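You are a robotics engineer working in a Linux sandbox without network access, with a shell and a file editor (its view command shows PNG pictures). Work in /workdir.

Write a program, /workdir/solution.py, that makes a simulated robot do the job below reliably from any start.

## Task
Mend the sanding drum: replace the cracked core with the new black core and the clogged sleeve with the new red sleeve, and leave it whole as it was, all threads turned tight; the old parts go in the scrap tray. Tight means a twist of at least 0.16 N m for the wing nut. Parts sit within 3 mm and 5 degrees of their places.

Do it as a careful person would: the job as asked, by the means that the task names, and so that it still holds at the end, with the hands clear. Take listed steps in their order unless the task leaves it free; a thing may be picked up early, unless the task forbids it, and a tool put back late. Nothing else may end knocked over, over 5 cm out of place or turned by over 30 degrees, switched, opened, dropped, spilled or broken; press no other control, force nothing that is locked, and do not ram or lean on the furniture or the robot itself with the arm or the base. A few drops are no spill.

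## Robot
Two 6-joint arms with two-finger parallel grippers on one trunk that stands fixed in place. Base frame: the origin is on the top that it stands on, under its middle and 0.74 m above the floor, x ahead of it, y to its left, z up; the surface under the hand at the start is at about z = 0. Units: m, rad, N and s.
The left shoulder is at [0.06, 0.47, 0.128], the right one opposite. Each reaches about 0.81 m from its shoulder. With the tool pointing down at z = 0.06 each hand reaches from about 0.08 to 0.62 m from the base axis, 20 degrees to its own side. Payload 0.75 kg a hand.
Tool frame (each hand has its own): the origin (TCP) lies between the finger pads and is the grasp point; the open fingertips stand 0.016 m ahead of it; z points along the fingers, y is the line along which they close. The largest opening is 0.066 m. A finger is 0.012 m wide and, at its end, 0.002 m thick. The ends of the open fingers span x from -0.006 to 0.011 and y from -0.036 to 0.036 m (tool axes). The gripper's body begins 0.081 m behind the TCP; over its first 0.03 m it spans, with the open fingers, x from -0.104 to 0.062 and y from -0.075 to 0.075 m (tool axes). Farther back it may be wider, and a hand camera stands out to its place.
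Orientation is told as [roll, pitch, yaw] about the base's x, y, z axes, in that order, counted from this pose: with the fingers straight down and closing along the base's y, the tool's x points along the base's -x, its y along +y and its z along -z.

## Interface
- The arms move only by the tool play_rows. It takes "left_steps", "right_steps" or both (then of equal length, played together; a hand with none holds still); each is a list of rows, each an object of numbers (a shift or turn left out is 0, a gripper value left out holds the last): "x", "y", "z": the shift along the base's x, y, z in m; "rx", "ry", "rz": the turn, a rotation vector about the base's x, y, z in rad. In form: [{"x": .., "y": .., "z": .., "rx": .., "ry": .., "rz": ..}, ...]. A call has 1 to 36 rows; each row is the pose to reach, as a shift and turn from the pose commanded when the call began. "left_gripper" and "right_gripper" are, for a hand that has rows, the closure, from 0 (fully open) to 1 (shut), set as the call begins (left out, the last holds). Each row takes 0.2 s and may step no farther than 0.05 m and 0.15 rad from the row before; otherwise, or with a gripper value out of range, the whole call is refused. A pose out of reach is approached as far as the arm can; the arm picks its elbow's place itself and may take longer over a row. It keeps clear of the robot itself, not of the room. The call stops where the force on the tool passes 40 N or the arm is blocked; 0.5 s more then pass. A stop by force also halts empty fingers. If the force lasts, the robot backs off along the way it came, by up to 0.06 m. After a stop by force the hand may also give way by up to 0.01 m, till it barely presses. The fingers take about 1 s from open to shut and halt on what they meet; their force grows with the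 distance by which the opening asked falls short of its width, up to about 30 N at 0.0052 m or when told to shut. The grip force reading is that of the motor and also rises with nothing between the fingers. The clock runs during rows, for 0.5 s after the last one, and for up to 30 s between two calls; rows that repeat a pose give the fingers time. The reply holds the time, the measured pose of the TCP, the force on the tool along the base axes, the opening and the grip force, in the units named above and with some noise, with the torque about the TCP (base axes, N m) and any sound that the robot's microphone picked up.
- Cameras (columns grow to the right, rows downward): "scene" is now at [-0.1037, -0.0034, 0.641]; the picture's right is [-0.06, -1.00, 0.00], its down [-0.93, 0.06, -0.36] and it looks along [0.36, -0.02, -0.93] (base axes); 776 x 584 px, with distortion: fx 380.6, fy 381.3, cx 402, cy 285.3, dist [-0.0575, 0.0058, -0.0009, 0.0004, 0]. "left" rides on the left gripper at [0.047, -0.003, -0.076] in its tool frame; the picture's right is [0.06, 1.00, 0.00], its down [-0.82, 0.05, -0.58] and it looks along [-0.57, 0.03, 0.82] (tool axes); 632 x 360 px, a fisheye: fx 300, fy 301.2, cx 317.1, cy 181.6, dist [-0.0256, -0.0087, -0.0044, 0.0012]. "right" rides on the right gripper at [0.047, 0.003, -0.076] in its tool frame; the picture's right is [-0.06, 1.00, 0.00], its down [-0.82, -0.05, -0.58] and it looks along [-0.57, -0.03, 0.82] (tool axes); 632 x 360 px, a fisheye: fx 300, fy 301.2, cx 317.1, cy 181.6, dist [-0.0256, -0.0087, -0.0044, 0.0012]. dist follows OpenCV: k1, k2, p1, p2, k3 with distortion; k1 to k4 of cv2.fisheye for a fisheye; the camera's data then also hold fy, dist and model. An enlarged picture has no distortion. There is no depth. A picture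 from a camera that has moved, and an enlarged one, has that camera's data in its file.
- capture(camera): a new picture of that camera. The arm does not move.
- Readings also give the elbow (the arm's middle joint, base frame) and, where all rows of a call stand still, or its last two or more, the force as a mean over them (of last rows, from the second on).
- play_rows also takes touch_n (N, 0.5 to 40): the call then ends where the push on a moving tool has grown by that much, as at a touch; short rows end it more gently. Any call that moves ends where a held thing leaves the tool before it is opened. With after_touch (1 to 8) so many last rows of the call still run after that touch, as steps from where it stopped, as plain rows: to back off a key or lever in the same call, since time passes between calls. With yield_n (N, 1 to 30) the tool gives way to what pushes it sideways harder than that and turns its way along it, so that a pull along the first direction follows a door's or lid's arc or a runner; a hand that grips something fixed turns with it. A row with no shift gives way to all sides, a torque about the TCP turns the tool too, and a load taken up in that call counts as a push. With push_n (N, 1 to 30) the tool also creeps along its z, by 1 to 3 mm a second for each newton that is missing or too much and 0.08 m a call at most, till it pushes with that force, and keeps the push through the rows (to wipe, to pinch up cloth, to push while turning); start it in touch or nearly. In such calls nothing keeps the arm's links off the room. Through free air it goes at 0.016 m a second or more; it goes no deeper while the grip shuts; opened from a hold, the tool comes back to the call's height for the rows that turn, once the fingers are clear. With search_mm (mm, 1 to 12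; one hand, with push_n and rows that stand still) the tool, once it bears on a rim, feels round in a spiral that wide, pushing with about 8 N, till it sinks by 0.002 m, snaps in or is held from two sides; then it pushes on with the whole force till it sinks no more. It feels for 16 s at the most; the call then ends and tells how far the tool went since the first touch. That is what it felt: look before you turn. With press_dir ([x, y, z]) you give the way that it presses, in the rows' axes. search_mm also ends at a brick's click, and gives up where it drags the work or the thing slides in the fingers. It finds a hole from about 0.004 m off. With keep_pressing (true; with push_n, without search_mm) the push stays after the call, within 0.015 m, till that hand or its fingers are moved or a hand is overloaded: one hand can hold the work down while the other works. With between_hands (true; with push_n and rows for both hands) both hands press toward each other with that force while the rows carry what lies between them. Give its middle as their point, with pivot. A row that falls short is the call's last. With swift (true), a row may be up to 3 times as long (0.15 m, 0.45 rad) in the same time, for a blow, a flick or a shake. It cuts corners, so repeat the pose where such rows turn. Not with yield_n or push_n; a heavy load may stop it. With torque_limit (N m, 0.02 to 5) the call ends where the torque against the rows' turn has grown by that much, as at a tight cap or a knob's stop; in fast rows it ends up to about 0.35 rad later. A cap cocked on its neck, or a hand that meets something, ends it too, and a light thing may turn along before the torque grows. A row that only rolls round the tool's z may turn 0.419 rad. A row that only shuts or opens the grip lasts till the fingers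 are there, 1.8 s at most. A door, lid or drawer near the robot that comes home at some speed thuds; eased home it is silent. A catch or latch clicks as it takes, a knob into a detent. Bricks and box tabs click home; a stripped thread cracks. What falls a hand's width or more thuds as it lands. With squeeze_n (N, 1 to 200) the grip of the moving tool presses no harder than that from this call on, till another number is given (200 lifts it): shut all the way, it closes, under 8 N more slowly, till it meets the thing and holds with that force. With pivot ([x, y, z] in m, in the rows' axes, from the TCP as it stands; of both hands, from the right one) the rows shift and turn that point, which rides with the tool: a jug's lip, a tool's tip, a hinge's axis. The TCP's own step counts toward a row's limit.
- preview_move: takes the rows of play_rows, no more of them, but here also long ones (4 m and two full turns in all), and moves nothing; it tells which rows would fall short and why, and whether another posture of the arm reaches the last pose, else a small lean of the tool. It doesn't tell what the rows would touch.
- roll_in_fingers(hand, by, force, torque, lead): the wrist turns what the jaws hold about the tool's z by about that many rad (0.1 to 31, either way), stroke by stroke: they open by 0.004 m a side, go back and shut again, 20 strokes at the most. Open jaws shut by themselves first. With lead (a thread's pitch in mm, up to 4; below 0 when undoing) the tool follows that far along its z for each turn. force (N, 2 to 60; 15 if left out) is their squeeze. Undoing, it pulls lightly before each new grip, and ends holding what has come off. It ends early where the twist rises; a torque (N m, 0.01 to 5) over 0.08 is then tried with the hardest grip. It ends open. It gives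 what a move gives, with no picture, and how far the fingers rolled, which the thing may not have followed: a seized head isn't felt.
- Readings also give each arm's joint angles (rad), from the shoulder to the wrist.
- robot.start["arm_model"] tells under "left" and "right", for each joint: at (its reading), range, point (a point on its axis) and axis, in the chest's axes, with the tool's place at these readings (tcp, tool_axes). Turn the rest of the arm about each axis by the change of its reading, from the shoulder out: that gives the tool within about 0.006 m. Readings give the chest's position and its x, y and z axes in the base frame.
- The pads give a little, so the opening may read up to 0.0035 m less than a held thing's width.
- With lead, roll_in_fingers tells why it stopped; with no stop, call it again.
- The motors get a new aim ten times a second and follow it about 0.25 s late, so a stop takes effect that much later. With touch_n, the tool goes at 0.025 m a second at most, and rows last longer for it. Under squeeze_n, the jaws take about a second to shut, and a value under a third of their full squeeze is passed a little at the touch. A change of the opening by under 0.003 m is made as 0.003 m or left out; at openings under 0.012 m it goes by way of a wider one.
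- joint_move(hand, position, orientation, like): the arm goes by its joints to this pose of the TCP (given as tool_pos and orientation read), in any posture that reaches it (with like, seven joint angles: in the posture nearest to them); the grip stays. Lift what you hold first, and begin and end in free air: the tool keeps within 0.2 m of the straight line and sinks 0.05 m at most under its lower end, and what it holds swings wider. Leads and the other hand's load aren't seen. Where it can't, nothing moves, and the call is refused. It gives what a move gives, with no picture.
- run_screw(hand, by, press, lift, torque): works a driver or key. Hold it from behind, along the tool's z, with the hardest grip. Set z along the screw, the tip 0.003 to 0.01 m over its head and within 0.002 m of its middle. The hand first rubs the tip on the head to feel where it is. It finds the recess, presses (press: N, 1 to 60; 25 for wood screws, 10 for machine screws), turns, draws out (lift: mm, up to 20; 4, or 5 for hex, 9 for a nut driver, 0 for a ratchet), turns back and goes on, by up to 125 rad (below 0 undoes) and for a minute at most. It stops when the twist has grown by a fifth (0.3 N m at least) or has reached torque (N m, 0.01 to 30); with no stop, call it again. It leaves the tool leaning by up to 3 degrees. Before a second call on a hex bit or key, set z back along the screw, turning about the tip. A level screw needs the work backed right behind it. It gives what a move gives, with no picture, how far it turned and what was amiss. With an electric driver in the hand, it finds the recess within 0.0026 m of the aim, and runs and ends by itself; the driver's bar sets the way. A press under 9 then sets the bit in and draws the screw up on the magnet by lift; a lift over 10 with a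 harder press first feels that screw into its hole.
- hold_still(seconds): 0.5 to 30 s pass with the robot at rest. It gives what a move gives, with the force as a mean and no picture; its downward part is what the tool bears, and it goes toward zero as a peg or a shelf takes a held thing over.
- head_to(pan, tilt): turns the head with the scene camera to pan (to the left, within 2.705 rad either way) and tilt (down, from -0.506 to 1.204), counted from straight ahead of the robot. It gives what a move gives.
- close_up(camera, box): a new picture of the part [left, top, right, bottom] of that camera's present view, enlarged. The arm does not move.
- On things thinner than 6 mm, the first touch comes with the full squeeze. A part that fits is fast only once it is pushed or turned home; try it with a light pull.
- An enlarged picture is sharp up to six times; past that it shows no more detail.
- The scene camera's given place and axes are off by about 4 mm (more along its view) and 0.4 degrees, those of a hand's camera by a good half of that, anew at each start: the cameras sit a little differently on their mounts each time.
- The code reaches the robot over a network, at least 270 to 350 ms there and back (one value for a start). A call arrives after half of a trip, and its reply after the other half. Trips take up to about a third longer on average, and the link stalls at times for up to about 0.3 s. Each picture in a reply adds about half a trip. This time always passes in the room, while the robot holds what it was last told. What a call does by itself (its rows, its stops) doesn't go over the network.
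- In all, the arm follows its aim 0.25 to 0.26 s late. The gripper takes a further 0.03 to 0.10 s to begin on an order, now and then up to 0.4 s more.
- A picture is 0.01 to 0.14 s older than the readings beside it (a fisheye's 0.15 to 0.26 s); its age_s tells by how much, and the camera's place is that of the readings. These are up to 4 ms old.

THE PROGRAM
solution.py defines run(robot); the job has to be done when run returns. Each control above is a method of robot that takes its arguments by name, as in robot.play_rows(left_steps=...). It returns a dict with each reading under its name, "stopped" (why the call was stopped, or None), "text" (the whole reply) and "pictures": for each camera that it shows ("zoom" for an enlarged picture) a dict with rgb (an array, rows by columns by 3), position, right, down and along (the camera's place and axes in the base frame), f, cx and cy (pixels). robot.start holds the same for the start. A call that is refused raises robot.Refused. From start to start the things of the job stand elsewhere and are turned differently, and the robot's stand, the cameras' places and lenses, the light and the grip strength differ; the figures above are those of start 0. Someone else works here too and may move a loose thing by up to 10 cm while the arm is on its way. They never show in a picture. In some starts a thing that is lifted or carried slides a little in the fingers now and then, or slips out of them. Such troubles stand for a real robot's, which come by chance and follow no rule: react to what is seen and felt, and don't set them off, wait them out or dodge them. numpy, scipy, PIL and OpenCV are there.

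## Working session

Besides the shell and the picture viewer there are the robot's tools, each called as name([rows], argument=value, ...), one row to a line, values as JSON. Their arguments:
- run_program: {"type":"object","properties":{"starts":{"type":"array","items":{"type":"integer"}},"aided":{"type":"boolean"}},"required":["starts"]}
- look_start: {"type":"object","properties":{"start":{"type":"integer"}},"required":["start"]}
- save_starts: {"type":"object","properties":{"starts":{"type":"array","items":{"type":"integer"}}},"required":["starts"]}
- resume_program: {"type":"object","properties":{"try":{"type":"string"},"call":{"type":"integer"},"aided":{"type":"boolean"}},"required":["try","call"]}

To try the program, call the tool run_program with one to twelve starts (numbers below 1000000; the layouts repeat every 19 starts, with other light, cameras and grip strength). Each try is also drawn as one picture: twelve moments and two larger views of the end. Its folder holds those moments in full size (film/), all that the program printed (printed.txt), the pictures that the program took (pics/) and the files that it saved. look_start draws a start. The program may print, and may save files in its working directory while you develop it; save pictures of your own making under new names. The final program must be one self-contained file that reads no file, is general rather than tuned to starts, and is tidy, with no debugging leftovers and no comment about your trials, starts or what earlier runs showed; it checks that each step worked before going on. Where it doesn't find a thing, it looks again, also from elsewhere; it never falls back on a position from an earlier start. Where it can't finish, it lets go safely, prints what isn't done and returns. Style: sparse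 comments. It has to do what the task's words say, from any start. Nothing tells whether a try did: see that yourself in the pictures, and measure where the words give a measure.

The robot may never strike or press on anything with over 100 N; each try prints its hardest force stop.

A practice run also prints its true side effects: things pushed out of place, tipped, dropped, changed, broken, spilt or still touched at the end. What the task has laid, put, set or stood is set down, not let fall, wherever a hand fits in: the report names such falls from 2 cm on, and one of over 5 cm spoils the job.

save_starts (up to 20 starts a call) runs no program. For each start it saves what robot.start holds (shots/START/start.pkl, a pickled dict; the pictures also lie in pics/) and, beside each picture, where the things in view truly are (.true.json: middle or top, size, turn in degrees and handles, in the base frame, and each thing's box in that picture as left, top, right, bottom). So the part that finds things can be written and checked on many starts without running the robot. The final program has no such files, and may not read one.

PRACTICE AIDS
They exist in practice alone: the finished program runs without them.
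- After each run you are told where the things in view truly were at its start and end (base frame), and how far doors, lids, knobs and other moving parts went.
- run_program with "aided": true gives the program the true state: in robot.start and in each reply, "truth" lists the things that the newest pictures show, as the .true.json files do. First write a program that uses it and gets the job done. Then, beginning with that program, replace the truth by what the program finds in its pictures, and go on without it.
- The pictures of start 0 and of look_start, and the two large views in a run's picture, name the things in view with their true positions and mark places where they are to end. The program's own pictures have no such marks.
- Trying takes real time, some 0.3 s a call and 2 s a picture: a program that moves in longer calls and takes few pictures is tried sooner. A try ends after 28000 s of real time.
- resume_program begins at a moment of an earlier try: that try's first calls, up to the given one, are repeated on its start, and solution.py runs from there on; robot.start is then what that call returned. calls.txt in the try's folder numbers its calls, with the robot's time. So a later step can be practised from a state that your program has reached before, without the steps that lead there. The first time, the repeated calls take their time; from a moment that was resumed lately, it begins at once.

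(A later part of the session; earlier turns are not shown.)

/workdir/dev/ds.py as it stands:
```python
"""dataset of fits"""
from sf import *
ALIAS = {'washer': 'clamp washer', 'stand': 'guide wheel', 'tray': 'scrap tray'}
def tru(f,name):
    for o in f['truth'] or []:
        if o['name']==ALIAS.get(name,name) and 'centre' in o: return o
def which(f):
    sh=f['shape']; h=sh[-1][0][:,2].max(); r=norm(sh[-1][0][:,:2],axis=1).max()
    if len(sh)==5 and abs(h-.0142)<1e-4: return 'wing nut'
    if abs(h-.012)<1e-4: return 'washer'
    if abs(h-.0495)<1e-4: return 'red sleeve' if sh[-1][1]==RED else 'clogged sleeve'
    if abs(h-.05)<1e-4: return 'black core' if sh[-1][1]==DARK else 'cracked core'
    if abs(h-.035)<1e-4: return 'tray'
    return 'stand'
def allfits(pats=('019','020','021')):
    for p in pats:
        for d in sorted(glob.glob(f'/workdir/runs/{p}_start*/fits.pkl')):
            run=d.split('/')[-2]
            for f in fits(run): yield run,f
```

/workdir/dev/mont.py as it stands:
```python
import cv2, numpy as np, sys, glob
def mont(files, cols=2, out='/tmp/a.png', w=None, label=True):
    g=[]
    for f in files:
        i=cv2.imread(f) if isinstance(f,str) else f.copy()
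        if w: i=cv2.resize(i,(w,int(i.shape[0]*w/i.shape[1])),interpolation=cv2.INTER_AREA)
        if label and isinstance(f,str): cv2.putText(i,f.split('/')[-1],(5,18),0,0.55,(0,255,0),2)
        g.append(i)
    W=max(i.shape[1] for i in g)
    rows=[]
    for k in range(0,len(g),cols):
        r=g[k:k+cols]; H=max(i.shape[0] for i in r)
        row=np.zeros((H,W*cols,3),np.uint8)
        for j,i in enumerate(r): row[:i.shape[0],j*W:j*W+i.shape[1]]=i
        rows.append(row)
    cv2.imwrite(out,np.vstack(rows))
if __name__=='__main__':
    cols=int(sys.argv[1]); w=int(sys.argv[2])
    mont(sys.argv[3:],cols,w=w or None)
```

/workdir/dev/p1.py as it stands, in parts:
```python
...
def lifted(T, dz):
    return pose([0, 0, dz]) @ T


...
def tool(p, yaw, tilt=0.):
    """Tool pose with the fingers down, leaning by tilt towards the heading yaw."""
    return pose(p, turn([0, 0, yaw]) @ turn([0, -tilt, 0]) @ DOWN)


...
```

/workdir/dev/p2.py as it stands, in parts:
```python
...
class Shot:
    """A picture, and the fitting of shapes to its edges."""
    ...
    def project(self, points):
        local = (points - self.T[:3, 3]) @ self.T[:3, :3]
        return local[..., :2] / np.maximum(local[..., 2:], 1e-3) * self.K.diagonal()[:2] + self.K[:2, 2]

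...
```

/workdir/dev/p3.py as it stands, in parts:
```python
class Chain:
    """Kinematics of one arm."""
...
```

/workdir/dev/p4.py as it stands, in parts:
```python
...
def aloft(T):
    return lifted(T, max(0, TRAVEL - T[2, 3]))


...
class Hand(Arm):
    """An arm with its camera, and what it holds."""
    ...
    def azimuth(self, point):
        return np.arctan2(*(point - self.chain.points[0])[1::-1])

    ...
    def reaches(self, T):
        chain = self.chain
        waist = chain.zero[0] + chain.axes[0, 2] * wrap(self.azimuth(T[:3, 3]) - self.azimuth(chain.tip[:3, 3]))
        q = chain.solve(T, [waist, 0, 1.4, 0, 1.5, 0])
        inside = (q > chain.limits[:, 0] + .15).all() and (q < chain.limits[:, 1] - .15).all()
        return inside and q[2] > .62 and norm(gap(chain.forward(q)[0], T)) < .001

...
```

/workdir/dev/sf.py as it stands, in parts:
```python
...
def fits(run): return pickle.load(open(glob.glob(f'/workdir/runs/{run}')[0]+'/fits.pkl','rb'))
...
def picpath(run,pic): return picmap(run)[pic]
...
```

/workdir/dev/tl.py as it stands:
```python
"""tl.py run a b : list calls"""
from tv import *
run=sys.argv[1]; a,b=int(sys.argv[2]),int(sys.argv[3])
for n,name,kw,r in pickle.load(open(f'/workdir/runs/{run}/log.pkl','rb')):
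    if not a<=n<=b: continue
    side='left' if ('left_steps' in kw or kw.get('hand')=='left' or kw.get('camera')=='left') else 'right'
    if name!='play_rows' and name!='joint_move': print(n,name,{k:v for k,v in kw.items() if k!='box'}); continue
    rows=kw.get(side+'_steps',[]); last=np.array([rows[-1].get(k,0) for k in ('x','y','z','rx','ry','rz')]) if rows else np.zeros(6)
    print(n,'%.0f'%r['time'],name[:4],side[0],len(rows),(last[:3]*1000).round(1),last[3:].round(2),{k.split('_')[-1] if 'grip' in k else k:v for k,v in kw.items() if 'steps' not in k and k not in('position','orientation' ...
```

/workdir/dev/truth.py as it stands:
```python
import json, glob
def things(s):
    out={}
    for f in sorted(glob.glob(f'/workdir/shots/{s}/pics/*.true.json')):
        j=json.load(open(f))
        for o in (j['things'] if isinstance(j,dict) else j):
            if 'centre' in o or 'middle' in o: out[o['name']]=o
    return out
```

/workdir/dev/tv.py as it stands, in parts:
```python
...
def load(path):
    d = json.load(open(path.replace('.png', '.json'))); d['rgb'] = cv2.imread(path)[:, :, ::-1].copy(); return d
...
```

```bash
cd /workdir/runs; for d in 022_start*; do echo $d; grep -E "DROP|LANDED|MISHAP|FAIL|STOP" $d/trace.txt | grep -v "line" | sed -e 's/ r\[.*//' -e 's/^[0-9]* [0-9]*s //' | awk '/^DROP/{printf "   %s ->", $0; next} {sub(/LANDED [a-z]* ?[a-z]* /,""); print}' | cut -c1-170; done
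```

```text
022_start0
   DROP wing nut u0.69 [157.2 -45.1 182.1] ->wing nut [149 -45  17] y-3.0 t38 pic 86
MISHAP the fingers came down on something
022_start1
   DROP wing nut u0.56 [225.5  87.8 183.1] ->wing nut [226  90  12] y-91.0 t0 pic 88
   DROP washer u0.30 [308.1 131.4 183.4] ->[273 351   6] y-65.0 t0 pic 104
   DROP clogged sleeve u0.70 [ 205.3 -109.   172.3] ->clogged sleeve [202 -92  25] y11.0 t90 pic 122
   DROP cracked core u0.66 [210.5 -98.6 171.2] ->cracked core [349 -13  23] y-62.0 t90 pic 148
   DROP black core u0.70 [268.6 176.2 172. ] ->black core [ 99 128  25] y-148.0 t0 pic 169
   DROP red sleeve u0.59 [264.  162.5 173.7] ->red sleeve [249 212  25] y-161.0 t90 pic 189
022_start10
   DROP wing nut u0.49 [232.2  43.6 180.3] ->wing nut [193 114   9] y93.0 t100 pic 89
   DROP washer u0.29 [325.6  95.  183.8] ->[342 135   6] y12.0 t180 pic 113
   DROP clogged sleeve u0.28 [262.3  -3.3 169.6] ->clogged sleeve [209 -26  25] y-71.0 t90 pic 135
   DROP cracked core u0.61 [217.5 -55.7 170. ] ->cracked core [ 160 -104   27] y-5.0 t90 pic 160
   DROP black core u0.38 [270.8 192.3 172.8] ->black core [289 184  65] y142.0 t51 pic 185
MISHAP no hand can take the red sleeve to the stand
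red sleeve [282 186  25] y-151.0 t0 pic 194
022_start12
   DROP wing nut u0.47 [276.2 121.5 184.7] ->wing nut [321 185   9] y-159.0 t100 pic 88
   DROP washer u0.29 [279.4  97.1 188.4] ->[289 146   6] y-78.0 t180 pic 110
   DROP clogged sleeve u0.41 [281.2 -29.8 171.7] ->clogged sleeve [139  31  25] y132.0 t90 pic 132
   DROP cracked core u0.46 [280.5 -39.8 171.3] ->cracked core [ 177 -112   23] y-84.0 t90 pic 149
   DROP black core u0.73 [270.   61.1 172.2] ->black core [160 102  22] y75.0 t90 pic 174
   DROP red sleeve u0.51 [335.4 111.7 172.1] ->red sleeve [363 149  25] y-34.0 t90 pic 198
022_start13
   DROP wing nut u0.56 [226.7 -33.5 181.7] ->wing nut [280 -57  22] y152.0 t180 pic 86
   DROP washer u0.30 [263.3 -21.7 183.4] ->[198 -68   6] y19.0 t180 pic 106
   DROP clogged sleeve u0.69 [ 197.9 -181.4  172.7] ->clogged sleeve [ 173 -149   25] y-115.0 t90 pic 127
   DROP cracked core u0.54 [ 219.9 -142.7  166.9] ->cracked core [ 295 -180   23] y178.0 t90 pic 153
   DROP black core u0.50 [315.4  81.4 169.3] ->black core [122 -42  22] y123.0 t90 pic 181
   DROP red sleeve u0.31 [205.8 170.8 170.8] ->red sleeve [211 172  25] y55.0 t0 pic 201
022_start15
   DROP wing nut u0.31 [206.2 131.2 183.8] ->wing nut [267 107   9] y100.0 t100 pic 86
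   DROP washer u0.72 [222.5 188.8 183.2] ->[214 189   6] y-64.0 t0 pic 106
   DROP clogged sleeve u0.46 [180.2 -34.9 171.1] ->clogged sleeve [182 -28  25] y-94.0 t0 pic 124
   DROP cracked core u0.62 [172.5 -80.5 168.1] ->cracked core [186   1  65] y-84.0 t58 pic 141
   DROP black core u0.70 [165.6 105.8 172.5] ->black core [-12 149  22] y116.0 t90 pic 164
   DROP red sleeve u0.36 [137.3 198.1 172.3] ->red sleeve [-2 93 25] y32.0 t90 pic 188
022_start16
   DROP wing nut u0.59 [219.7  90.9 185.3] ->wing nut [217  90  12] y-95.0 t0 pic 86
   STOP stopped in row 6 (left hand): the held thing left the tool; the commanded pose is now the measured one
MISHAP the part has left the fingers
022_start2
   DROP wing nut u0.72 [208.1  90.4 183.3] ->wing nut [144  97   9] y-148.0 t100 pic 87
   DROP washer u0.68 [225.  172.2 184.2] ->[222 171   6] y-94.0 t0 pic 106
   DROP clogged sleeve u0.31 [319.2  37.5 173.2] ->clogged sleeve [ 162 -113   25] y40.0 t90 pic 124
   DROP cracked core u0.34 [317.8  39.  169.7] ->cracked core [ 527 -123   25] y-165.0 t180 pic 151
   DROP black core u0.36 [369.3 113.9 173.5] ->black core [366 111  25] y-138.0 t0 pic 171
   DROP red sleeve u0.69 [308.3 141.  171.1] ->red sleeve [225 279  25] y170.0 t90 pic 189
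022_start3
   DROP wing nut u0.46 [119.  164.8 185.7] ->wing nut [137 330   9] y-156.0 t100 pic 87
   DROP washer u0.39 [129. 147. 185.] ->[165 176   6] y37.0 t0 pic 109
   DROP clogged sleeve u0.61 [165.8 -98.7 173.5] ->clogged sleeve [174 -95  25] y-100.0 t0 pic 130
   DROP cracked core u0.35 [162.6 -22.6 169.6] ->cracked core [-230 -332   23] y-149.0 t90 pic 148
   DROP black core u0.45 [182.5 171.3 173.1] ->black core [171 158  37] y-148.0 t0 pic 172
   DROP red sleeve u0.49 [102.  111.3 171.6] ->red sleeve [ 61 204  25] y-102.0 t90 pic 190
022_start4
   DROP wing nut u0.70 [190.8 186.3 184.9] ->wing nut [162 261   9] y98.0 t100 pic 87
   DROP washer u0.71 [118.8 171.9 186.4] ->[120 178   6] y-84.0 t0 pic 112
   DROP clogged sleeve u0.27 [217.8   2.1 170.9] ->clogged sleeve [224 -41  25] y-169.0 t90 pic 131
   DROP cracked core u0.71 [ 240.7 -138.1  172.5] ->cracked core [ 430 -146   25] y-90.0 t0 pic 154
   DROP black core u0.40 [ 80.2 181.6 173. ] ->black core [ 40 187  22] y98.0 t90 pic 175
   DROP red sleeve u0.32 [124.8  97.8 169.6] ->red sleeve [134  44  25] y-176.0 t90 pic 199
022_start7
   DROP wing nut u0.33 [208.5  93.1 181.2] ->wing nut [ 73 133   9] y-116.0 t100 pic 88
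   DROP washer u0.61 [314.8 178.1 184.7] ->[316 175   6] y-82.0 t0 pic 111
   DROP clogged sleeve u0.65 [175.6 -70.7 172.4] ->clogged sleeve [163 -62  25] y-100.0 t0 pic 129
   DROP cracked core u0.34 [212.   -0.3 164.7] ->cracked core [-482  457 -715] y106.0 t180 pic 147
   DROP black core u0.30 [329.9 235.5 172.2] ->black core [330 228  25] y-32.0 t0 pic 166
   DROP red sleeve u0.64 [243.3 150.9 173.5] ->red sleeve [233 195  25] y-179.0 t90 pic 184
022_start8
   DROP wing nut u0.41 [247.  -55.6 183.3] ->wing nut [249 -99  10] y100.0 t97 pic 86
   DROP washer u0.64 [203.2 -52.6 184.1] ->[201 -54   6] y-78.0 t0 pic 106
   DROP clogged sleeve u0.59 [ 344.4 -207.9  173.5] ->clogged sleeve [ 343 -211   25] y-92.0 t0 pic 122
   DROP cracked core u0.66 [ 349.7 -226.2  172.2] ->cracked core [ 335 -160   23] y26.0 t90 pic 138
   DROP black core u0.38 [198.4  10.4 170.6] ->black core [164   4  22] y97.0 t90 pic 160
   DROP red sleeve u0.40 [288.   33.5 172. ] ->red sleeve [273  74  25] y14.0 t90 pic 184
```

```bash
cd /workdir/dev; python3 - <<'EOF'
from ds import *
ims=[]
for d in sorted(glob.glob('/workdir/runs/022_start*')):
    run=d.split('/')[-1]
    for f in fits(run):
        if f['who']=='view' and f['name']=='wing nut':
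            o=tru(f,'wing nut'); sh=Shot(load(picpath(run,f['pic'])),f['cam'])
            if not o: print(run,f['pic'],'none'); continue
            c=sh.project(np.array(o['centre'])).astype(int); R=170
            im=cv2.copyMakeBorder(cv2.imread(picpath(run,f['pic'])),300,300,300,300,0)[c[1]+300-R:c[1]+300+R,c[0]+300-R:c[0]+300+R]
            im=cv2.resize(im,(320,320),interpolation=cv2.INTER_CUBIC); cv2.putText(im,'%s %d t%d'%(run[4:],f['pic'],o['tilt']),(5,20),0,.6,(0,255,0),2); ims.append(im)
            if len(ims)==1: print(o)
mont(ims,6)
EOF
```

```text
{'name': 'wing nut', 'centre': [0.149, -0.045, 0.017], 'size': [0.048, 0.023, 0.024], 'yaw': -3.0, 'tilt': 38, 'foot_top_z': [-0.008, 0.041]}
```

View /tmp/a.png

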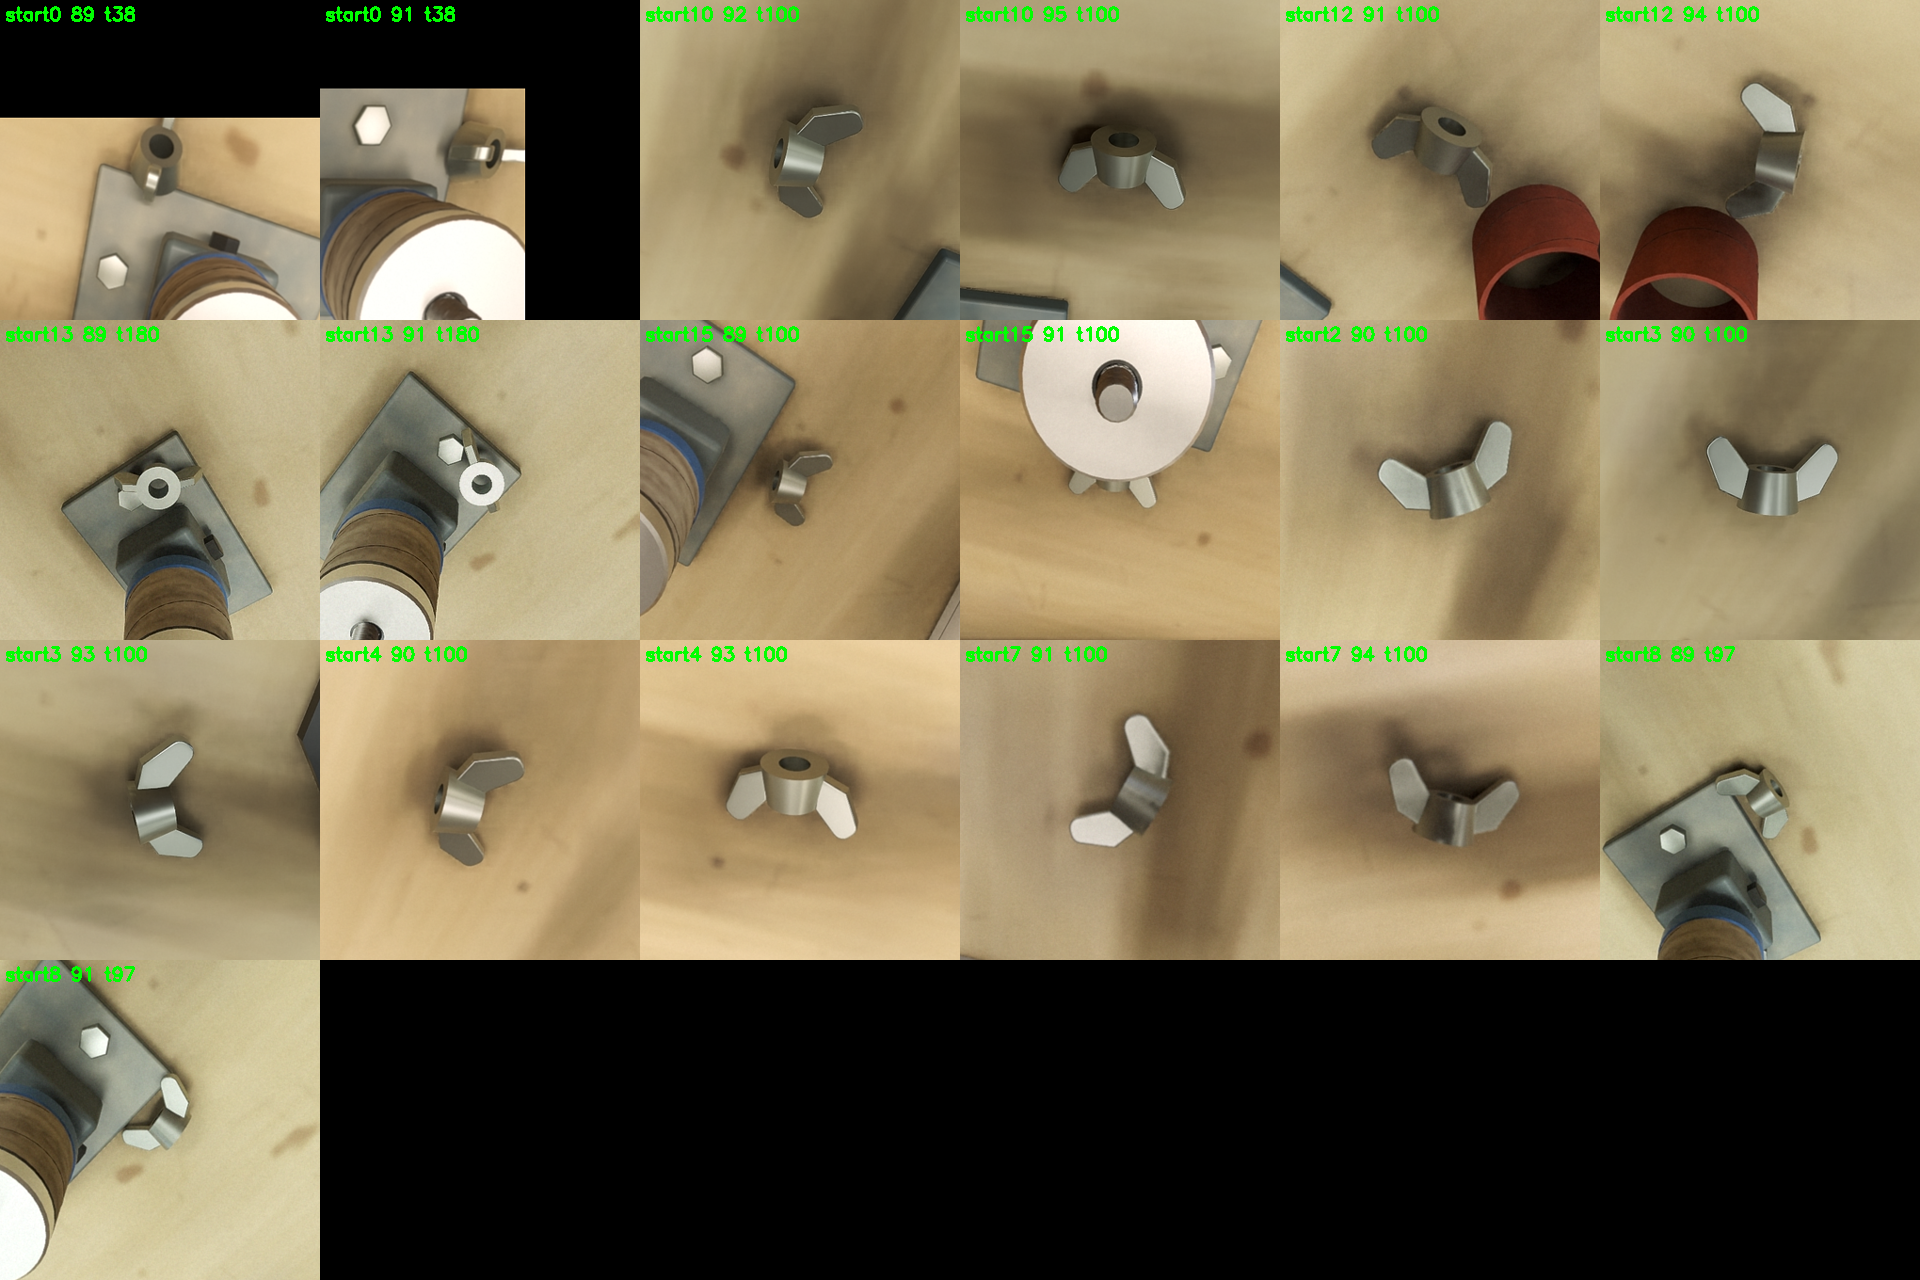

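```bash
cd /workdir/dev; python3 - <<'EOF'
from ds import *
for run in ('021_start12','021_start2','021_start14'):
    L=pickle.load(open(f'/workdir/runs/{run}/log.pkl','rb')); last=None
    for n,name,kw,r in L:
        t={o['name']:o for o in r.get('truth') or [] if 'centre' in o}
        if 'guide wheel' in t:
            s=(t['guide wheel']['centre'],t['guide wheel']['yaw'])
            if s!=last: print(run,n,name,s); last=s
    print([ (n,r['stopped'][:50]) for n,name,kw,r in L if r.get('stopped')])
EOF
python3 tl.py 021_start12 296 330 | cut -c1-230
```

```text
021_start12 1 joint_move ([0.3, 0.04, 0.068], -90.0)
021_start12 120 play_rows ([0.3, 0.04, 0.068], -91.0)
021_start12 140 play_rows ([0.301, 0.04, 0.068], -92.0)
021_start12 182 play_rows ([0.3, 0.04, 0.068], -92.0)
021_start12 207 play_rows ([0.301, 0.04, 0.068], -92.0)
021_start12 235 play_rows ([0.301, 0.04, 0.068], -91.0)
021_start12 281 play_rows ([0.3, 0.04, 0.068], -102.0)
021_start12 291 play_rows ([0.3, 0.04, 0.068], -103.0)
021_start12 292 play_rows ([0.3, 0.039, 0.068], -108.0)
021_start12 293 play_rows ([0.3, 0.039, 0.068], -116.0)
[(295, 'stopped in row 26 (left hand): the torque grew by ')]
021_start2 1 joint_move ([0.3, 0.09, 0.068], -90.0)
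021_start2 122 play_rows ([0.3, 0.09, 0.068], -89.0)
021_start2 177 play_rows ([0.3, 0.089, 0.068], -89.0)
[(287, 'stopped in row 32 (left hand): the torque grew by ')]
021_start14 1 joint_move ([0.3, 0.09, 0.068], -90.0)
[(303, 'stopped in row 27 (left hand): the torque grew by ')]
296 676 play l 2 [0. 0. 0.] [-0.   -0.   -0.02] {} -> [299.   36.7 154.2] [-0.01  0.   -0.13] F [0.4, -1.8, 0.7] T 0.02 w 0.0323 0.0  
297 678 play l 2 [0. 0. 0.] [-0.   -0.   -0.02] {} -> [299.5  37.1 154.2] [-0.01 -0.   -0.15] F [-2.4, 5.4, -2.5] T 0.04 w 0.0323 0.9  
298 679 play l 2 [0. 0. 0.] [-0.   -0.   -0.02] {} -> [299.7  37.1 154.4] [-0.01 -0.   -0.17] F [-4.2, 7.4, -3.5] T 0.08 w 0.0326 1.2  
299 681 play l 2 [0. 0. 0.] [-0.   -0.   -0.02] {} -> [300.5  37.  154.6] [-0.01 -0.   -0.18] F [0.2, -1.3, -0.1] T 0.1 w 0.031 0.9  
300 682 play l 2 [0. 0. 0.] [-0.   -0.   -0.02] {} -> [300.6  37.1 154.6] [-0.01 -0.   -0.19] F [1.6, -1.0, 0.4] T 0.15 w 0.031 1.7  
301 684 play l 2 [0. 0. 0.] [-0.   -0.   -0.02] {} -> [300.6  37.1 154.6] [-0.01 -0.   -0.21] F [-1.4, 2.5, -3.2] T 0.24 w 0.0314 2.6  
302 685 play l 2 [0. 0. 0.] [-0.   -0.   -0.02] {} -> [300.6  37.1 154.6] [-0.01 -0.   -0.23] F [-3.5, 5.7, -2.8] T 0.25 w 0.0314 2.4  
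303 686 play l 2 [0. 0. 0.] [-0.   -0.   -0.02] {} -> [300.7  37.  154.6] [-0.01 -0.   -0.25] F [-3.7, 4.7, -2.4] T 0.21 w 0.0314 2.2  
304 688 play l 2 [0. 0. 0.] [-0.   -0.   -0.02] {} -> [300.7  37.  154.7] [-0.01 -0.   -0.26] F [-3.3, 5.6, -3.5] T 0.24 w 0.0314 2.1  
305 689 play l 2 [0. 0. 0.] [-0.   -0.   -0.02] {} -> [300.7  37.  154.7] [-0.01 -0.   -0.28] F [-1.0, 1.7, -1.7] T 0.27 w 0.0314 2.4  
306 690 play l 2 [0. 0. 0.] [-0.   -0.   -0.02] {} -> [300.7  36.9 154.7] [-0.01 -0.   -0.3 ] F [-0.1, -2.3, 0.1] T 0.28 w 0.0314 2.5  
307 692 play l 2 [0. 0. 0.] [-0.   -0.   -0.02] {} -> [300.7  36.9 154.6] [-0.01 -0.   -0.32] F [1.8, -4.9, 1.7] T 0.35 w 0.0314 3.7  
308 693 play l 2 [0. 0. 0.] [-0.   -0.   -0.02] {} -> [300.8  36.9 154.6] [-0.01 -0.   -0.34] F [2.5, -5.0, 2.3] T 0.34 w 0.0314 2.3  
309 694 play l 2 [0. 0. 0.] [-0.   -0.   -0.02] {} -> [300.8  36.8 154.6] [-0.01 -0.   -0.36] F [1.9, -4.2, 1.9] T 0.33 w 0.0314 2.8  
310 695 play l 2 [0. 0. 0.] [-0.   -0.   -0.02] {} -> [300.8  36.8 154.6] [-0.01 -0.   -0.38] F [-0.8, -1.0, 0.2] T 0.38 w 0.0317 3.0  
311 697 play l 2 [0. 0. 0.] [0.  0.  0.3] {} -> [301.1  36.9 154.6] [-0.01 -0.   -0.12] F [2.9, -2.6, 2.2] T -0.02 w 0.0307 0.0  
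312 698 play l 1 [0. 0. 0.] [0. 0. 0.] {'gripper': 0.0} -> [301.1  36.9 154.6] [-0.01 -0.   -0.12] F [-3.2, 5.4, -1.9] T -0.02 w 0.0656 0.0  
313 700 play l 5 [ 1.9 -1.4 60. ] [-0.02 -0.01  0.  ] {} -> [302.4  35.3 216.9] [-0.03 -0.01 -0.11] F [-7.1, 13.0, -6.1] T -0.02 w 0.0656 0.0  
314 701 join l 0 [0. 0. 0.] [0. 0. 0.] {} -> [302.   36.1 220.9] [-0.02 -0.   -0.11] F [-7.8, 12.6, -6.4] T 0.0 w 0.0656 0.0  
315 706 play l 18 [ -2.5 434.  100.1] [ 0.03 -0.03  0.08] {} -> [301.4 468.9 320.5] [ 0.   -0.02 -0.03] F [1.6, -0.3, -3.9] T 0.03 w 0.0656 0.0  
```

View /workdir/runs/021_start12/film.png

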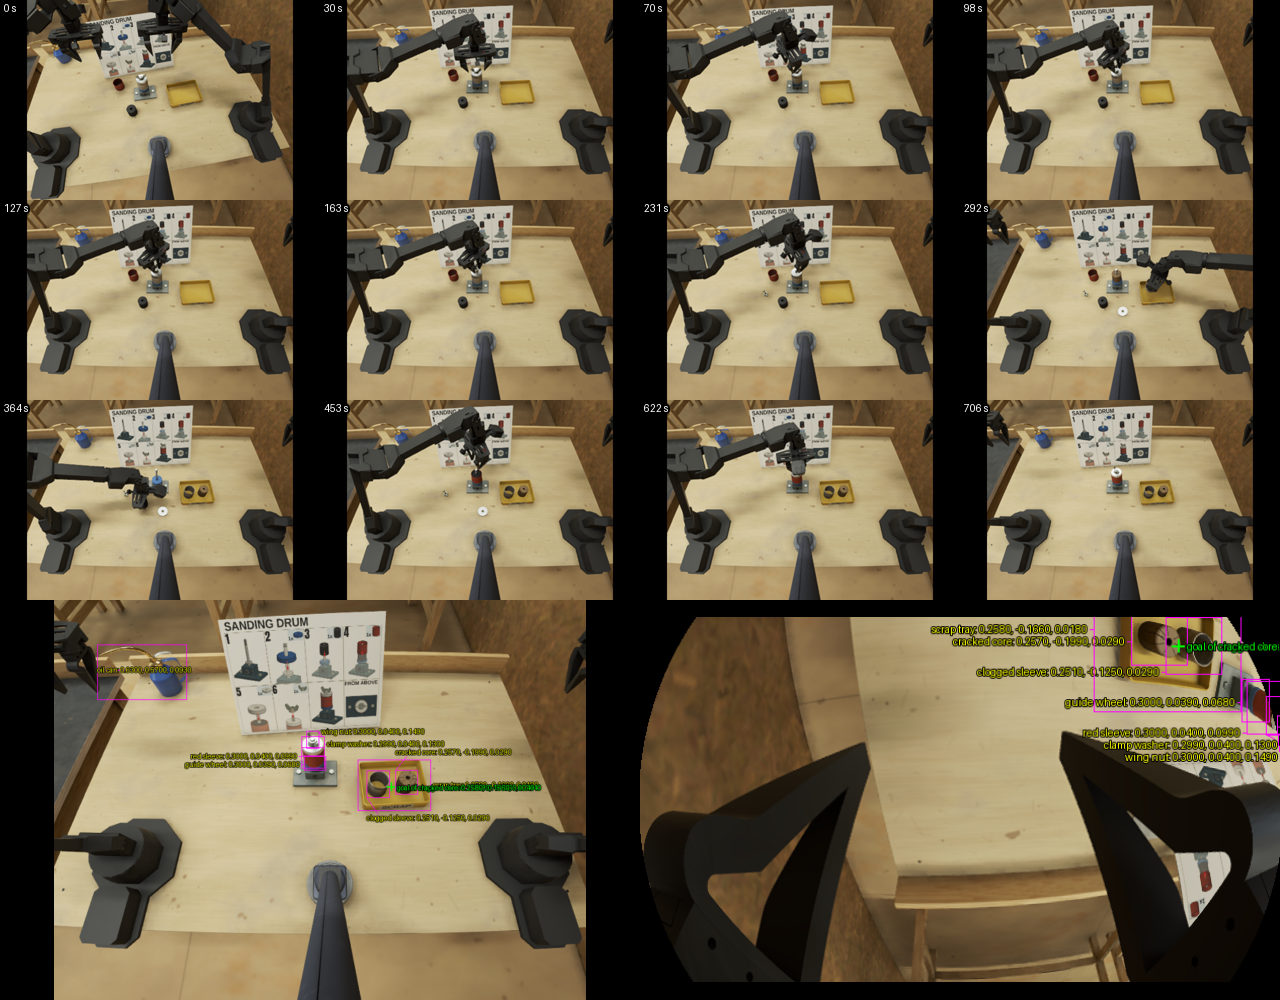

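```bash
cd /workdir/dev; python3 tl.py 021_start12 262 295 | cut -c1-200; tail -8 ../runs/021_start12/trace.txt | cut -c1-200; python3 - <<'EOF'
from ds import *
L=pickle.load(open(f'/workdir/runs/021_start12/log.pkl','rb'))
for n,name,kw,r in L:
    t={o['name']:o for o in r.get('truth') or [] if 'centre' in o}
    if n>=268 and n<297: print(n,[(k[:5],t[k]['centre'][2],t[k]['yaw']) for k in ('wing nut','clamp washer','red sleeve','guide wheel') if k in t])
EOF
```

```text
262 546 play l 16 [ 14.6 -27.5  -0.9] [-0.01  0.08  1.55] {} -> [297.4  36.8 209.9] [-0.02  0.01  0.46] F [-5.3, 8.5, -5.6] T -0.02 w 0.0659 0.0  
263 548 play l 2 [-0.8  3.3  1.5] [-0.02 -0.01  0.  ] {} -> [298.9  37.5 201.5] [-0.01  0.    0.46] F [8.0, -14.5, 4.7] T 0.0 w 0.0659 0.0  
264 549 play l 4 [  0.2  -0.5 -13.4] [ 0.  0. -0.] {} -> [298.6  37.6 190. ] [-0.02  0.    0.46] F [6.8, -12.3, 3.7] T 0.02 w 0.0659 0.1  
265 551 play l 4 [ -0.   -0.6 -13.2] [-0.  0. -0.] {} -> [298.6  37.7 175.2] [-0.02  0.    0.46] F [8.4, -13.1, 2.6] T -0.02 w 0.0659 0.0  
266 553 play l 4 [  0.4  -1.2 -20.9] [ 0.01  0.01 -0.  ] {} -> [298.2  37.2 160.5] [-0.02  0.    0.46] F [5.7, -7.7, 2.7] T 0.02 w 0.0659 0.0  
267 554 play l 2 [ 0.7 -1.3  4.9] [-0.01 -0.   -0.  ] {} -> [298.   37.4 164.3] [-0.02  0.    0.46] F [-4.0, 7.2, -3.9] T 0.0 w 0.0659 0.0  
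268 555 play l 2 [ -0.5   0.6 -13. ] [ 0.02  0.01 -0.  ] {} -> [298.1  36.7 160.6] [-0.02  0.    0.46] F [1.3, -1.3, 3.5] T 0.01 w 0.0659 0.0  
269 559 play l 13 [0. 0. 0.] [-0.02  0.08  2.81] {'torque_limit': 0.15, 'gripper': 0.52} -> [297.5  36.6 157.5] [ 0.02 -0.   -3.  ] F [-0.3, -1.3, 2.2] T 0.05 w 0.0314 0.9  
270 563 play l 11 [0. 0. 0.] [ 0.02 -0.07 -2.46] {'gripper': 0.0} -> [297.3  37.4 157.1] [-0.01  0.01  0.81] F [0.8, -2.7, 1.8] T 0.0 w 0.0659 0.0  
271 567 play l 14 [0. 0. 0.] [-0.02  0.07  2.46] {'torque_limit': 0.15, 'gripper': 0.52} -> [297.6  37.2 156.6] [ 0.01 -0.   -3.  ] F [-0.6, 2.4, 0.2] T 0.06 w 0.0314 0.4  
272 570 play l 11 [0. 0. 0.] [ 0.02 -0.07 -2.45] {'gripper': 0.0} -> [297.5  37.2 156.3] [-0.01  0.01  0.81] F [0.2, 0.1, -0.7] T 0.01 w 0.0659 0.2  
273 574 play l 14 [0. 0. 0.] [-0.02  0.07  2.46] {'torque_limit': 0.15, 'gripper': 0.52} -> [297.1  36.7 156. ] [ 0.01 -0.   -2.99] F [0.9, -2.6, 1.4] T 0.01 w 0.032 1.0  
274 578 play l 11 [0. 0. 0.] [ 0.02 -0.07 -2.46] {'gripper': 0.0} -> [297.4  36.9 155.6] [-0.01  0.01  0.81] F [-2.4, 4.0, -0.9] T 0.0 w 0.0659 0.1  
275 582 play l 14 [0. 0. 0.] [-0.02  0.07  2.46] {'torque_limit': 0.15, 'gripper': 0.52} -> [297.8  38.  155. ] [ 0.01 -0.   -3.  ] F [0.1, 1.1, 1.2] T 0.08 w 0.032 0.4  
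276 585 play l 11 [0. 0. 0.] [ 0.02 -0.07 -2.46] {'gripper': 0.0} -> [298.   37.1 154.7] [-0.01  0.01  0.82] F [4.7, -6.3, 2.3] T 0.03 w 0.0659 0.1  
277 590 play l 14 [0. 0. 0.] [-0.02  0.07  2.45] {'torque_limit': 0.15, 'gripper': 0.52} -> [297.5  37.6 155.1] [ 0.01 -0.   -3.  ] F [-5.6, 8.6, -3.1] T 0.03 w 0.0314 0.4  
278 594 play l 11 [0. 0. 0.] [ 0.02 -0.07 -2.45] {'gripper': 0.0} -> [298.1  37.  155.5] [-0.01  0.01  0.82] F [-0.3, 0.0, 0.8] T 0.0 w 0.0659 0.1  
279 598 play l 14 [0. 0. 0.] [-0.02  0.07  2.46] {'torque_limit': 0.15, 'gripper': 0.52} -> [297.2  36.4 154.6] [ 0.01 -0.   -3.  ] F [1.2, -2.6, 1.9] T 0.04 w 0.0323 1.1  
280 601 play l 11 [0. 0. 0.] [ 0.02 -0.07 -2.46] {'gripper': 0.0} -> [297.2  36.7 154.4] [-0.01  0.01  0.81] F [2.0, -3.3, 1.1] T 0.0 w 0.0659 0.1  
281 606 play l 14 [0. 0. 0.] [-0.02  0.07  2.46] {'torque_limit': 0.15, 'gripper': 0.52} -> [297.7  37.9 155.3] [ 0. -0. -3.] F [-4.4, 7.4, -2.6] T 0.05 w 0.0314 0.0  
282 610 play l 11 [0. 0. 0.] [ 0.02 -0.07 -2.46] {'gripper': 0.0} -> [298.1  37.  154.8] [-0.01  0.01  0.82] F [-0.7, 2.4, -1.6] T 0.01 w 0.0659 0.1  
283 614 play l 14 [0. 0. 0.] [-0.02  0.07  2.45] {'torque_limit': 0.15, 'gripper': 0.52} -> [297.2  37.5 154.1] [ 0.01 -0.   -3.  ] F [-3.2, 5.2, -3.1] T 0.07 w 0.0314 0.6  
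284 618 play l 11 [0. 0. 0.] [ 0.02 -0.07 -2.45] {'gripper': 0.0} -> [297.5  37.3 154.9] [-0.    0.01  0.81] F [-2.9, 5.9, -1.7] T -0.01 w 0.0659 0.1  
285 622 play l 14 [0. 0. 0.] [-0.02  0.07  2.46] {'torque_limit': 0.15, 'gripper': 0.52} -> [297.1  36.3 154.4] [ 0.01 -0.   -3.  ] F [0.8, -1.6, 1.4] T 0.05 w 0.0314 0.4  
286 625 play l 11 [0. 0. 0.] [ 0.02 -0.07 -2.46] {'gripper': 0.0} -> [297.2  37.  154.1] [-0.    0.01  0.81] F [-1.3, 3.6, -2.6] T 0.04 w 0.0659 0.0  
287 630 play l 14 [0. 0. 0.] [-0.02  0.07  2.46] {'torque_limit': 0.15, 'gripper': 0.52} -> [297.5  37.4 154.1] [ 0.   -0.   -2.99] F [-0.3, -0.5, -0.2] T 0.03 w 0.0314 0.3  
288 634 play l 11 [0. 0. 0.] [ 0.02 -0.07 -2.46] {'gripper': 0.0} -> [297.1  37.4 155. ] [-0.    0.01  0.81] F [-2.6, 5.1, -2.5] T -0.02 w 0.0659 0.0  
289 638 play l 14 [0. 0. 0.] [-0.02  0.07  2.46] {'torque_limit': 0.15, 'gripper': 0.52} -> [296.8  37.  154.5] [ 0.01 -0.   -3.  ] F [-0.1, -0.5, -1.5] T 0.07 w 0.0317 0.9  
290 641 play l 11 [0. 0. 0.] [ 0.02 -0.07 -2.46] {'gripper': 0.0} -> [297.4  37.2 153.8] [-0.    0.01  0.81] F [-1.4, 3.0, -1.5] T 0.0 w 0.0656 0.0  
291 650 play l 36 [0. 0. 0.] [ 0.01 -0.04 -1.39] {'torque_limit': 0.15, 'gripper': 0.52} -> [299.3  37.7 154. ] [-0.01 -0.   -0.57] F [-2.5, 3.8, -3.1] T 0.05 w 0.0317 0.2  
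292 658 play l 36 [0. 0. 0.] [ 0.01 -0.04 -1.43] {'torque_limit': 0.15, 'gripper': 0.52} -> [296.9  37.1 154.2] [-0.   -0.01 -2.  ] F [-2.4, 3.1, -1.9] T 0.06 w 0.0317 0.5  
293 664 play l 25 [0. 0. 0.] [ 0.01 -0.03 -1.  ] {'torque_limit': 0.15, 'gripper': 0.52} -> [297.7  38.2 154.2] [ 0.   -0.01 -3.  ] F [-3.3, 8.5, -3.0] T 0.04 w 0.0317 0.6  
294 668 play l 11 [0. 0. 0.] [ 0.02 -0.07 -2.46] {'gripper': 0.0} -> [298.   37.3 154.4] [-0.    0.01  0.81] F [-0.7, 1.0, -1.2] T 0.01 w 0.0659 0.2  
295 675 play l 36 [0. 0. 0.] [ 0.01 -0.04 -1.39] {'torque_limit': 0.15, 'gripper': 0.52} -> [299.2  37.2 154.1] [-0.01  0.   -0.12] F [-3.5, 5.7, -2.7] T -0.03 w 0.0323 0.1 stopped in row 26 (left han
261 542s     fit see_stand q0.83 [299.   40.7  -0.1] r[-0.2 -0.  -0.4] d [-0.3 -0.4  0.4]
261 542s     fit see_nut q0.79 [299.   41.1 145.6] r[  0.1   0.  117.3] d [-0.   0.   0.7]
261 542s     fit see_nut q0.62 [299.   41.1 145.6] r[ 0.  -0.  80.4] d [0.  0.  0.7]
261 542s     fit see_nut q0.80 [298.9  41.1 145.7] r[  0.   0. -62.] d [-0.1  0.   0.8]
261 542s   see_stand l [299.   41.1  -0.1] r[ 0.   0.  -0.4] off [-4.  3.  2. -5. 14. 26.] nut z145.8 yaw 28  wing nut [300  40 158] y29.0 t0
268 555s   settle miss [-0.  -0.4 -1.2] l [299.   40.7 158.7] F[ 1.3 -1.3  3.5] w0.0659 
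295 675s    STOP stopped in row 26 (left hand): the torque grew by the amount asked; the commanded pose is now the measured one
312 698s   tighten wing nut [300  40 149] y33.0 t0
268 [('wing ', 0.158, 29.0), ('clamp', 0.13, -90.0), ('red s', 0.099, 18.0), ('guide', 0.068, -91.0)]
269 [('wing ', 0.157, -121.0), ('clamp', 0.13, -90.0), ('red s', 0.099, 18.0), ('guide', 0.068, -91.0)]
270 [('wing ', 0.157, -121.0), ('clamp', 0.13, -90.0), ('red s', 0.099, 18.0), ('guide', 0.068, -91.0)]
271 [('wing ', 0.156, 59.0), ('clamp', 0.13, -90.0), ('red s', 0.099, 18.0), ('guide', 0.068, -91.0)]
272 [('wing ', 0.156, 59.0), ('clamp', 0.13, -90.0), ('red s', 0.099, 18.0), ('guide', 0.068, -91.0)]
273 [('wing ', 0.155, -120.0), ('clamp', 0.13, -90.0), ('red s', 0.099, 18.0), ('guide', 0.068, -91.0)]
274 [('wing ', 0.155, -120.0), ('clamp', 0.13, -90.0), ('red s', 0.099, 18.0), ('guide', 0.068, -91.0)]
275 [('wing ', 0.155, 60.0), ('clamp', 0.13, -90.0), ('red s', 0.099, 18.0), ('guide', 0.068, -91.0)]
276 [('wing ', 0.155, 60.0), ('clamp', 0.13, -90.0), ('red s', 0.099, 18.0), ('guide', 0.068, -91.0)]
277 [('wing ', 0.154, -121.0), ('clamp', 0.13, -90.0), ('red s', 0.099, 18.0), ('guide', 0.068, -91.0)]
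278 [('wing ', 0.154, -121.0), ('clamp', 0.13, -90.0), ('red s', 0.099, 18.0), ('guide', 0.068, -91.0)]
279 [('wing ', 0.153, 60.0), ('clamp', 0.13, -90.0), ('red s', 0.099, 18.0), ('guide', 0.068, -91.0)]
280 [('wing ', 0.153, 60.0), ('clamp', 0.13, -90.0), ('red s', 0.099, 18.0), ('guide', 0.068, -91.0)]
281 [('wing ', 0.152, -120.0), ('clamp', 0.13, -101.0), ('red s', 0.099, 8.0), ('guide', 0.068, -102.0)]
282 [('wing ', 0.152, -120.0), ('clamp', 0.13, -101.0), ('red s', 0.099, 8.0), ('guide', 0.068, -102.0)]
283 [('wing ', 0.152, 60.0), ('clamp', 0.13, -101.0), ('red s', 0.099, 8.0), ('guide', 0.068, -102.0)]
284 [('wing ', 0.152, 60.0), ('clamp', 0.13, -101.0), ('red s', 0.099, 8.0), ('guide', 0.068, -102.0)]
285 [('wing ', 0.151, -120.0), ('clamp', 0.13, -101.0), ('red s', 0.099, 8.0), ('guide', 0.068, -102.0)]
286 [('wing ', 0.151, -120.0), ('clamp', 0.13, -101.0), ('red s', 0.099, 8.0), ('guide', 0.068, -102.0)]
287 [('wing ', 0.15, 61.0), ('clamp', 0.13, -101.0), ('red s', 0.099, 8.0), ('guide', 0.068, -102.0)]
288 [('wing ', 0.15, 61.0), ('clamp', 0.13, -101.0), ('red s', 0.099, 8.0), ('guide', 0.068, -102.0)]
289 [('wing ', 0.149, -119.0), ('clamp', 0.13, -101.0), ('red s', 0.099, 8.0), ('guide', 0.068, -102.0)]
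290 [('wing ', 0.149, -119.0), ('clamp', 0.13, -101.0), ('red s', 0.099, 8.0), ('guide', 0.068, -102.0)]
291 [('wing ', 0.149, -163.0), ('clamp', 0.13, -101.0), ('red s', 0.099, 7.0), ('guide', 0.068, -103.0)]
292 [('wing ', 0.149, 118.0), ('clamp', 0.13, -107.0), ('red s', 0.099, 2.0), ('guide', 0.068, -108.0)]
293 [('wing ', 0.149, 62.0), ('clamp', 0.13, -115.0), ('red s', 0.099, -6.0), ('guide', 0.068, -116.0)]
294 [('wing ', 0.149, 62.0), ('clamp', 0.13, -115.0), ('red s', 0.099, -6.0), ('guide', 0.068, -116.0)]
295 [('wing ', 0.149, 44.0), ('clamp', 0.13, -115.0), ('red s', 0.099, -6.0), ('guide', 0.068, -116.0)]
296 [('wing ', 0.149, 44.0), ('clamp', 0.13, -115.0), ('red s', 0.099, -6.0), ('guide', 0.068, -116.0)]
```

```bash
cd /workdir/dev; mkdir -p old; cp p1.py p2.py p3.py p4.py p5.py dv.py old/; python3 - <<'EOF'
from ds import *
run='022_start1'
L=pickle.load(open(f'/workdir/runs/{run}/log.pkl','rb'))
for n,name,kw,r in L:
    if name in('capture','close_up') and (kw['camera']=='scene' or n<12):
        p=load(picpath(run,n)); print(n,name,kw,p['rgb'].shape,round(p['f']))
st=pickle.load(open('/workdir/shots/0/start.pkl','rb'))
c=Chain(st,'left'); print(c.limits,c.points,c.axes)
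EOF
cat t7.py | head -40
```

```text
5 capture {'camera': 'scene'} (584, 776, 3) 444
7 close_up {'camera': 'left', 'box': [187, 0, 447, 260]} (632, 632, 3) 574
9 close_up {'camera': 'left', 'box': [187, 0, 447, 260]} (632, 632, 3) 574
11 close_up {'camera': 'left', 'box': [187, 0, 447, 260]} (632, 632, 3) 574
73 capture {'camera': 'scene'} (584, 776, 3) 444
88 capture {'camera': 'scene'} (584, 776, 3) 444
89 close_up {'camera': 'scene', 'box': [293, 234, 393, 334]} (584, 776, 3) 2584
104 capture {'camera': 'scene'} (584, 776, 3) 444
105 close_up {'camera': 'scene', 'box': [138, 211, 238, 311]} (584, 776, 3) 2538
122 capture {'camera': 'scene'} (584, 776, 3) 444
123 close_up {'camera': 'scene', 'box': [408, 244, 508, 344]} (584, 776, 3) 2584
148 capture {'camera': 'scene'} (584, 776, 3) 444
149 close_up {'camera': 'scene', 'box': [357, 167, 457, 267]} (584, 776, 3) 2584
169 capture {'camera': 'scene'} (584, 776, 3) 444
170 close_up {'camera': 'scene', 'box': [260, 308, 360, 408]} (584, 776, 3) 2558
189 capture {'camera': 'scene'} (584, 776, 3) 444
190 close_up {'camera': 'scene', 'box': [217, 218, 317, 318]} (584, 776, 3) 2565
[[-3.0543  3.0543]
 [-1.8151  1.2217]
 [ 0.0349  3.1067]
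 [-3.0543  3.0543]
 [-1.8326  2.1991]
 [-3.0543  3.0543]] [[0.0601 0.4699 0.0801]
 [0.0601 0.4699 0.1281]
 [0.091  0.4551 0.4321]
 [0.2651 0.3719 0.4845]
 [0.3522 0.3303 0.5108]
 [0.3509 0.331  0.406 ]] [[ 0.      0.     -1.    ]
 [ 0.4312  0.9022  0.    ]
 [ 0.4312  0.9022  0.    ]
 [-0.8707  0.4161 -0.2623]
 [ 0.4311  0.9023  0.0005]
 [ 0.0123 -0.0064  0.9999]]
from tv import *
class Fake:
    def __init__(s,st): s.start=st
    def capture(s,camera): return s.start
    def head_to(s,**k): pass
print(lean(tool([0,0,0],1.,.3)), heading(upright(0,0,0,.7)), heading(tool([0,0,0],.7,.3)))
for s in range(19):
    st=pickle.load(open(f'/workdir/shots/{s}/start.pkl','rb')); j=Job(Fake(st)); t0=time.time()
    for h in j.hands: h.resting=True
    j.survey(); line=''
    j.nut=upright(0,0,.136,heading(j.places['stand']))
    for name,target in (('wing nut', 'bench'), ('washer', 'bench'), ('clogged sleeve', 'tray'), ('cracked core', 'tray'),('black core', 'stand'), ('red sleeve', 'stand'), ('washer', 'stand'), ('wing nut', 'stand')):
        try: h,yaw,tilt=j.plan(name,target)
        except Trouble as e: line+=' | NO '+name; break
        P=j.plan_drop(h,name,target,tilt)
        line+=' | %s t%.2f %.1f %.1f'%(h.side[0],tilt,wrap(yaw-h.azimuth((j.places['stand'] if name in j.stack else j.places[name])[:3,3])),h.twist(P))+(' %s'%(P[:2,3]*100).round().astype(int) if target=='bench' else '')
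        if target=='stand': j.stack.append(name); del j.places[name]
        else: j.stack.remove(name); j.places[name]=P
    print(s,(j.places['stand'][:2,3]*100).round().astype(int),line,'%.0fs'%(time.time()-t0))
```

```bash
cd /workdir/dev; python3 - <<'EOF'
from tv import *
class Fake:
    def __init__(s,st): s.start=st
st=pickle.load(open('/workdir/shots/0/start.pkl','rb')); h=Hand(Fake(st),'left')
tw=np.arange(-3,3.01,.25)
for d in (.22,.3,.4,.5,.58,.66):
    p=h.chain.points[0]*[1,1,0]+d*np.array([.5,-.866,0])
    print('d',d)
    for t in (-.75,-.4,0,.4,.85):
        s=''
        for w in tw:
            T=tool(p+[0,0,.025],h.azimuth(p)+w,t)
            s+='#' if h.reaches(T) and h.reaches(aloft(T)) else ('o' if h.reaches(T) and h.reaches(lifted(T,.07)) else '.')
        print('  %5.2f'%t,s)
EOF
```

```text
d 0.22
  -0.75 .##########ooo##########.
  -0.40 o########################
   0.00 .#######################.
   0.40 ..#####################..
   0.85 ..o########...########o..
d 0.3
  -0.75 ##########ooooo##########
  -0.40 o#######################o
   0.00 .#######################.
   0.40 .#######################.
   0.85 ..o###################o..
d 0.4
  -0.75 #########oo...oo#########
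  -0.40 o#######################o
   0.00 .#######################.
   0.40 .#######################.
   0.85 ..oo#################oo..
d 0.5
  -0.75 #######o.........o#######
  -0.40 .#######ooo...ooo#######.
   0.00 .#######################.
   0.40 .oooo###############oooo.
   0.85 ....o###############o....
d 0.58
  -0.75 #####o.............o#####
  -0.40 .##ooo.............ooo##.
   0.00 .........................
   0.40 .......oo#######oo.......
   0.85 .......###########.......
d 0.66
  -0.75 o#o...................o#o
  -0.40 .........................
   0.00 .........................
   0.40 .........................
   0.85 .........o#####o.........
```

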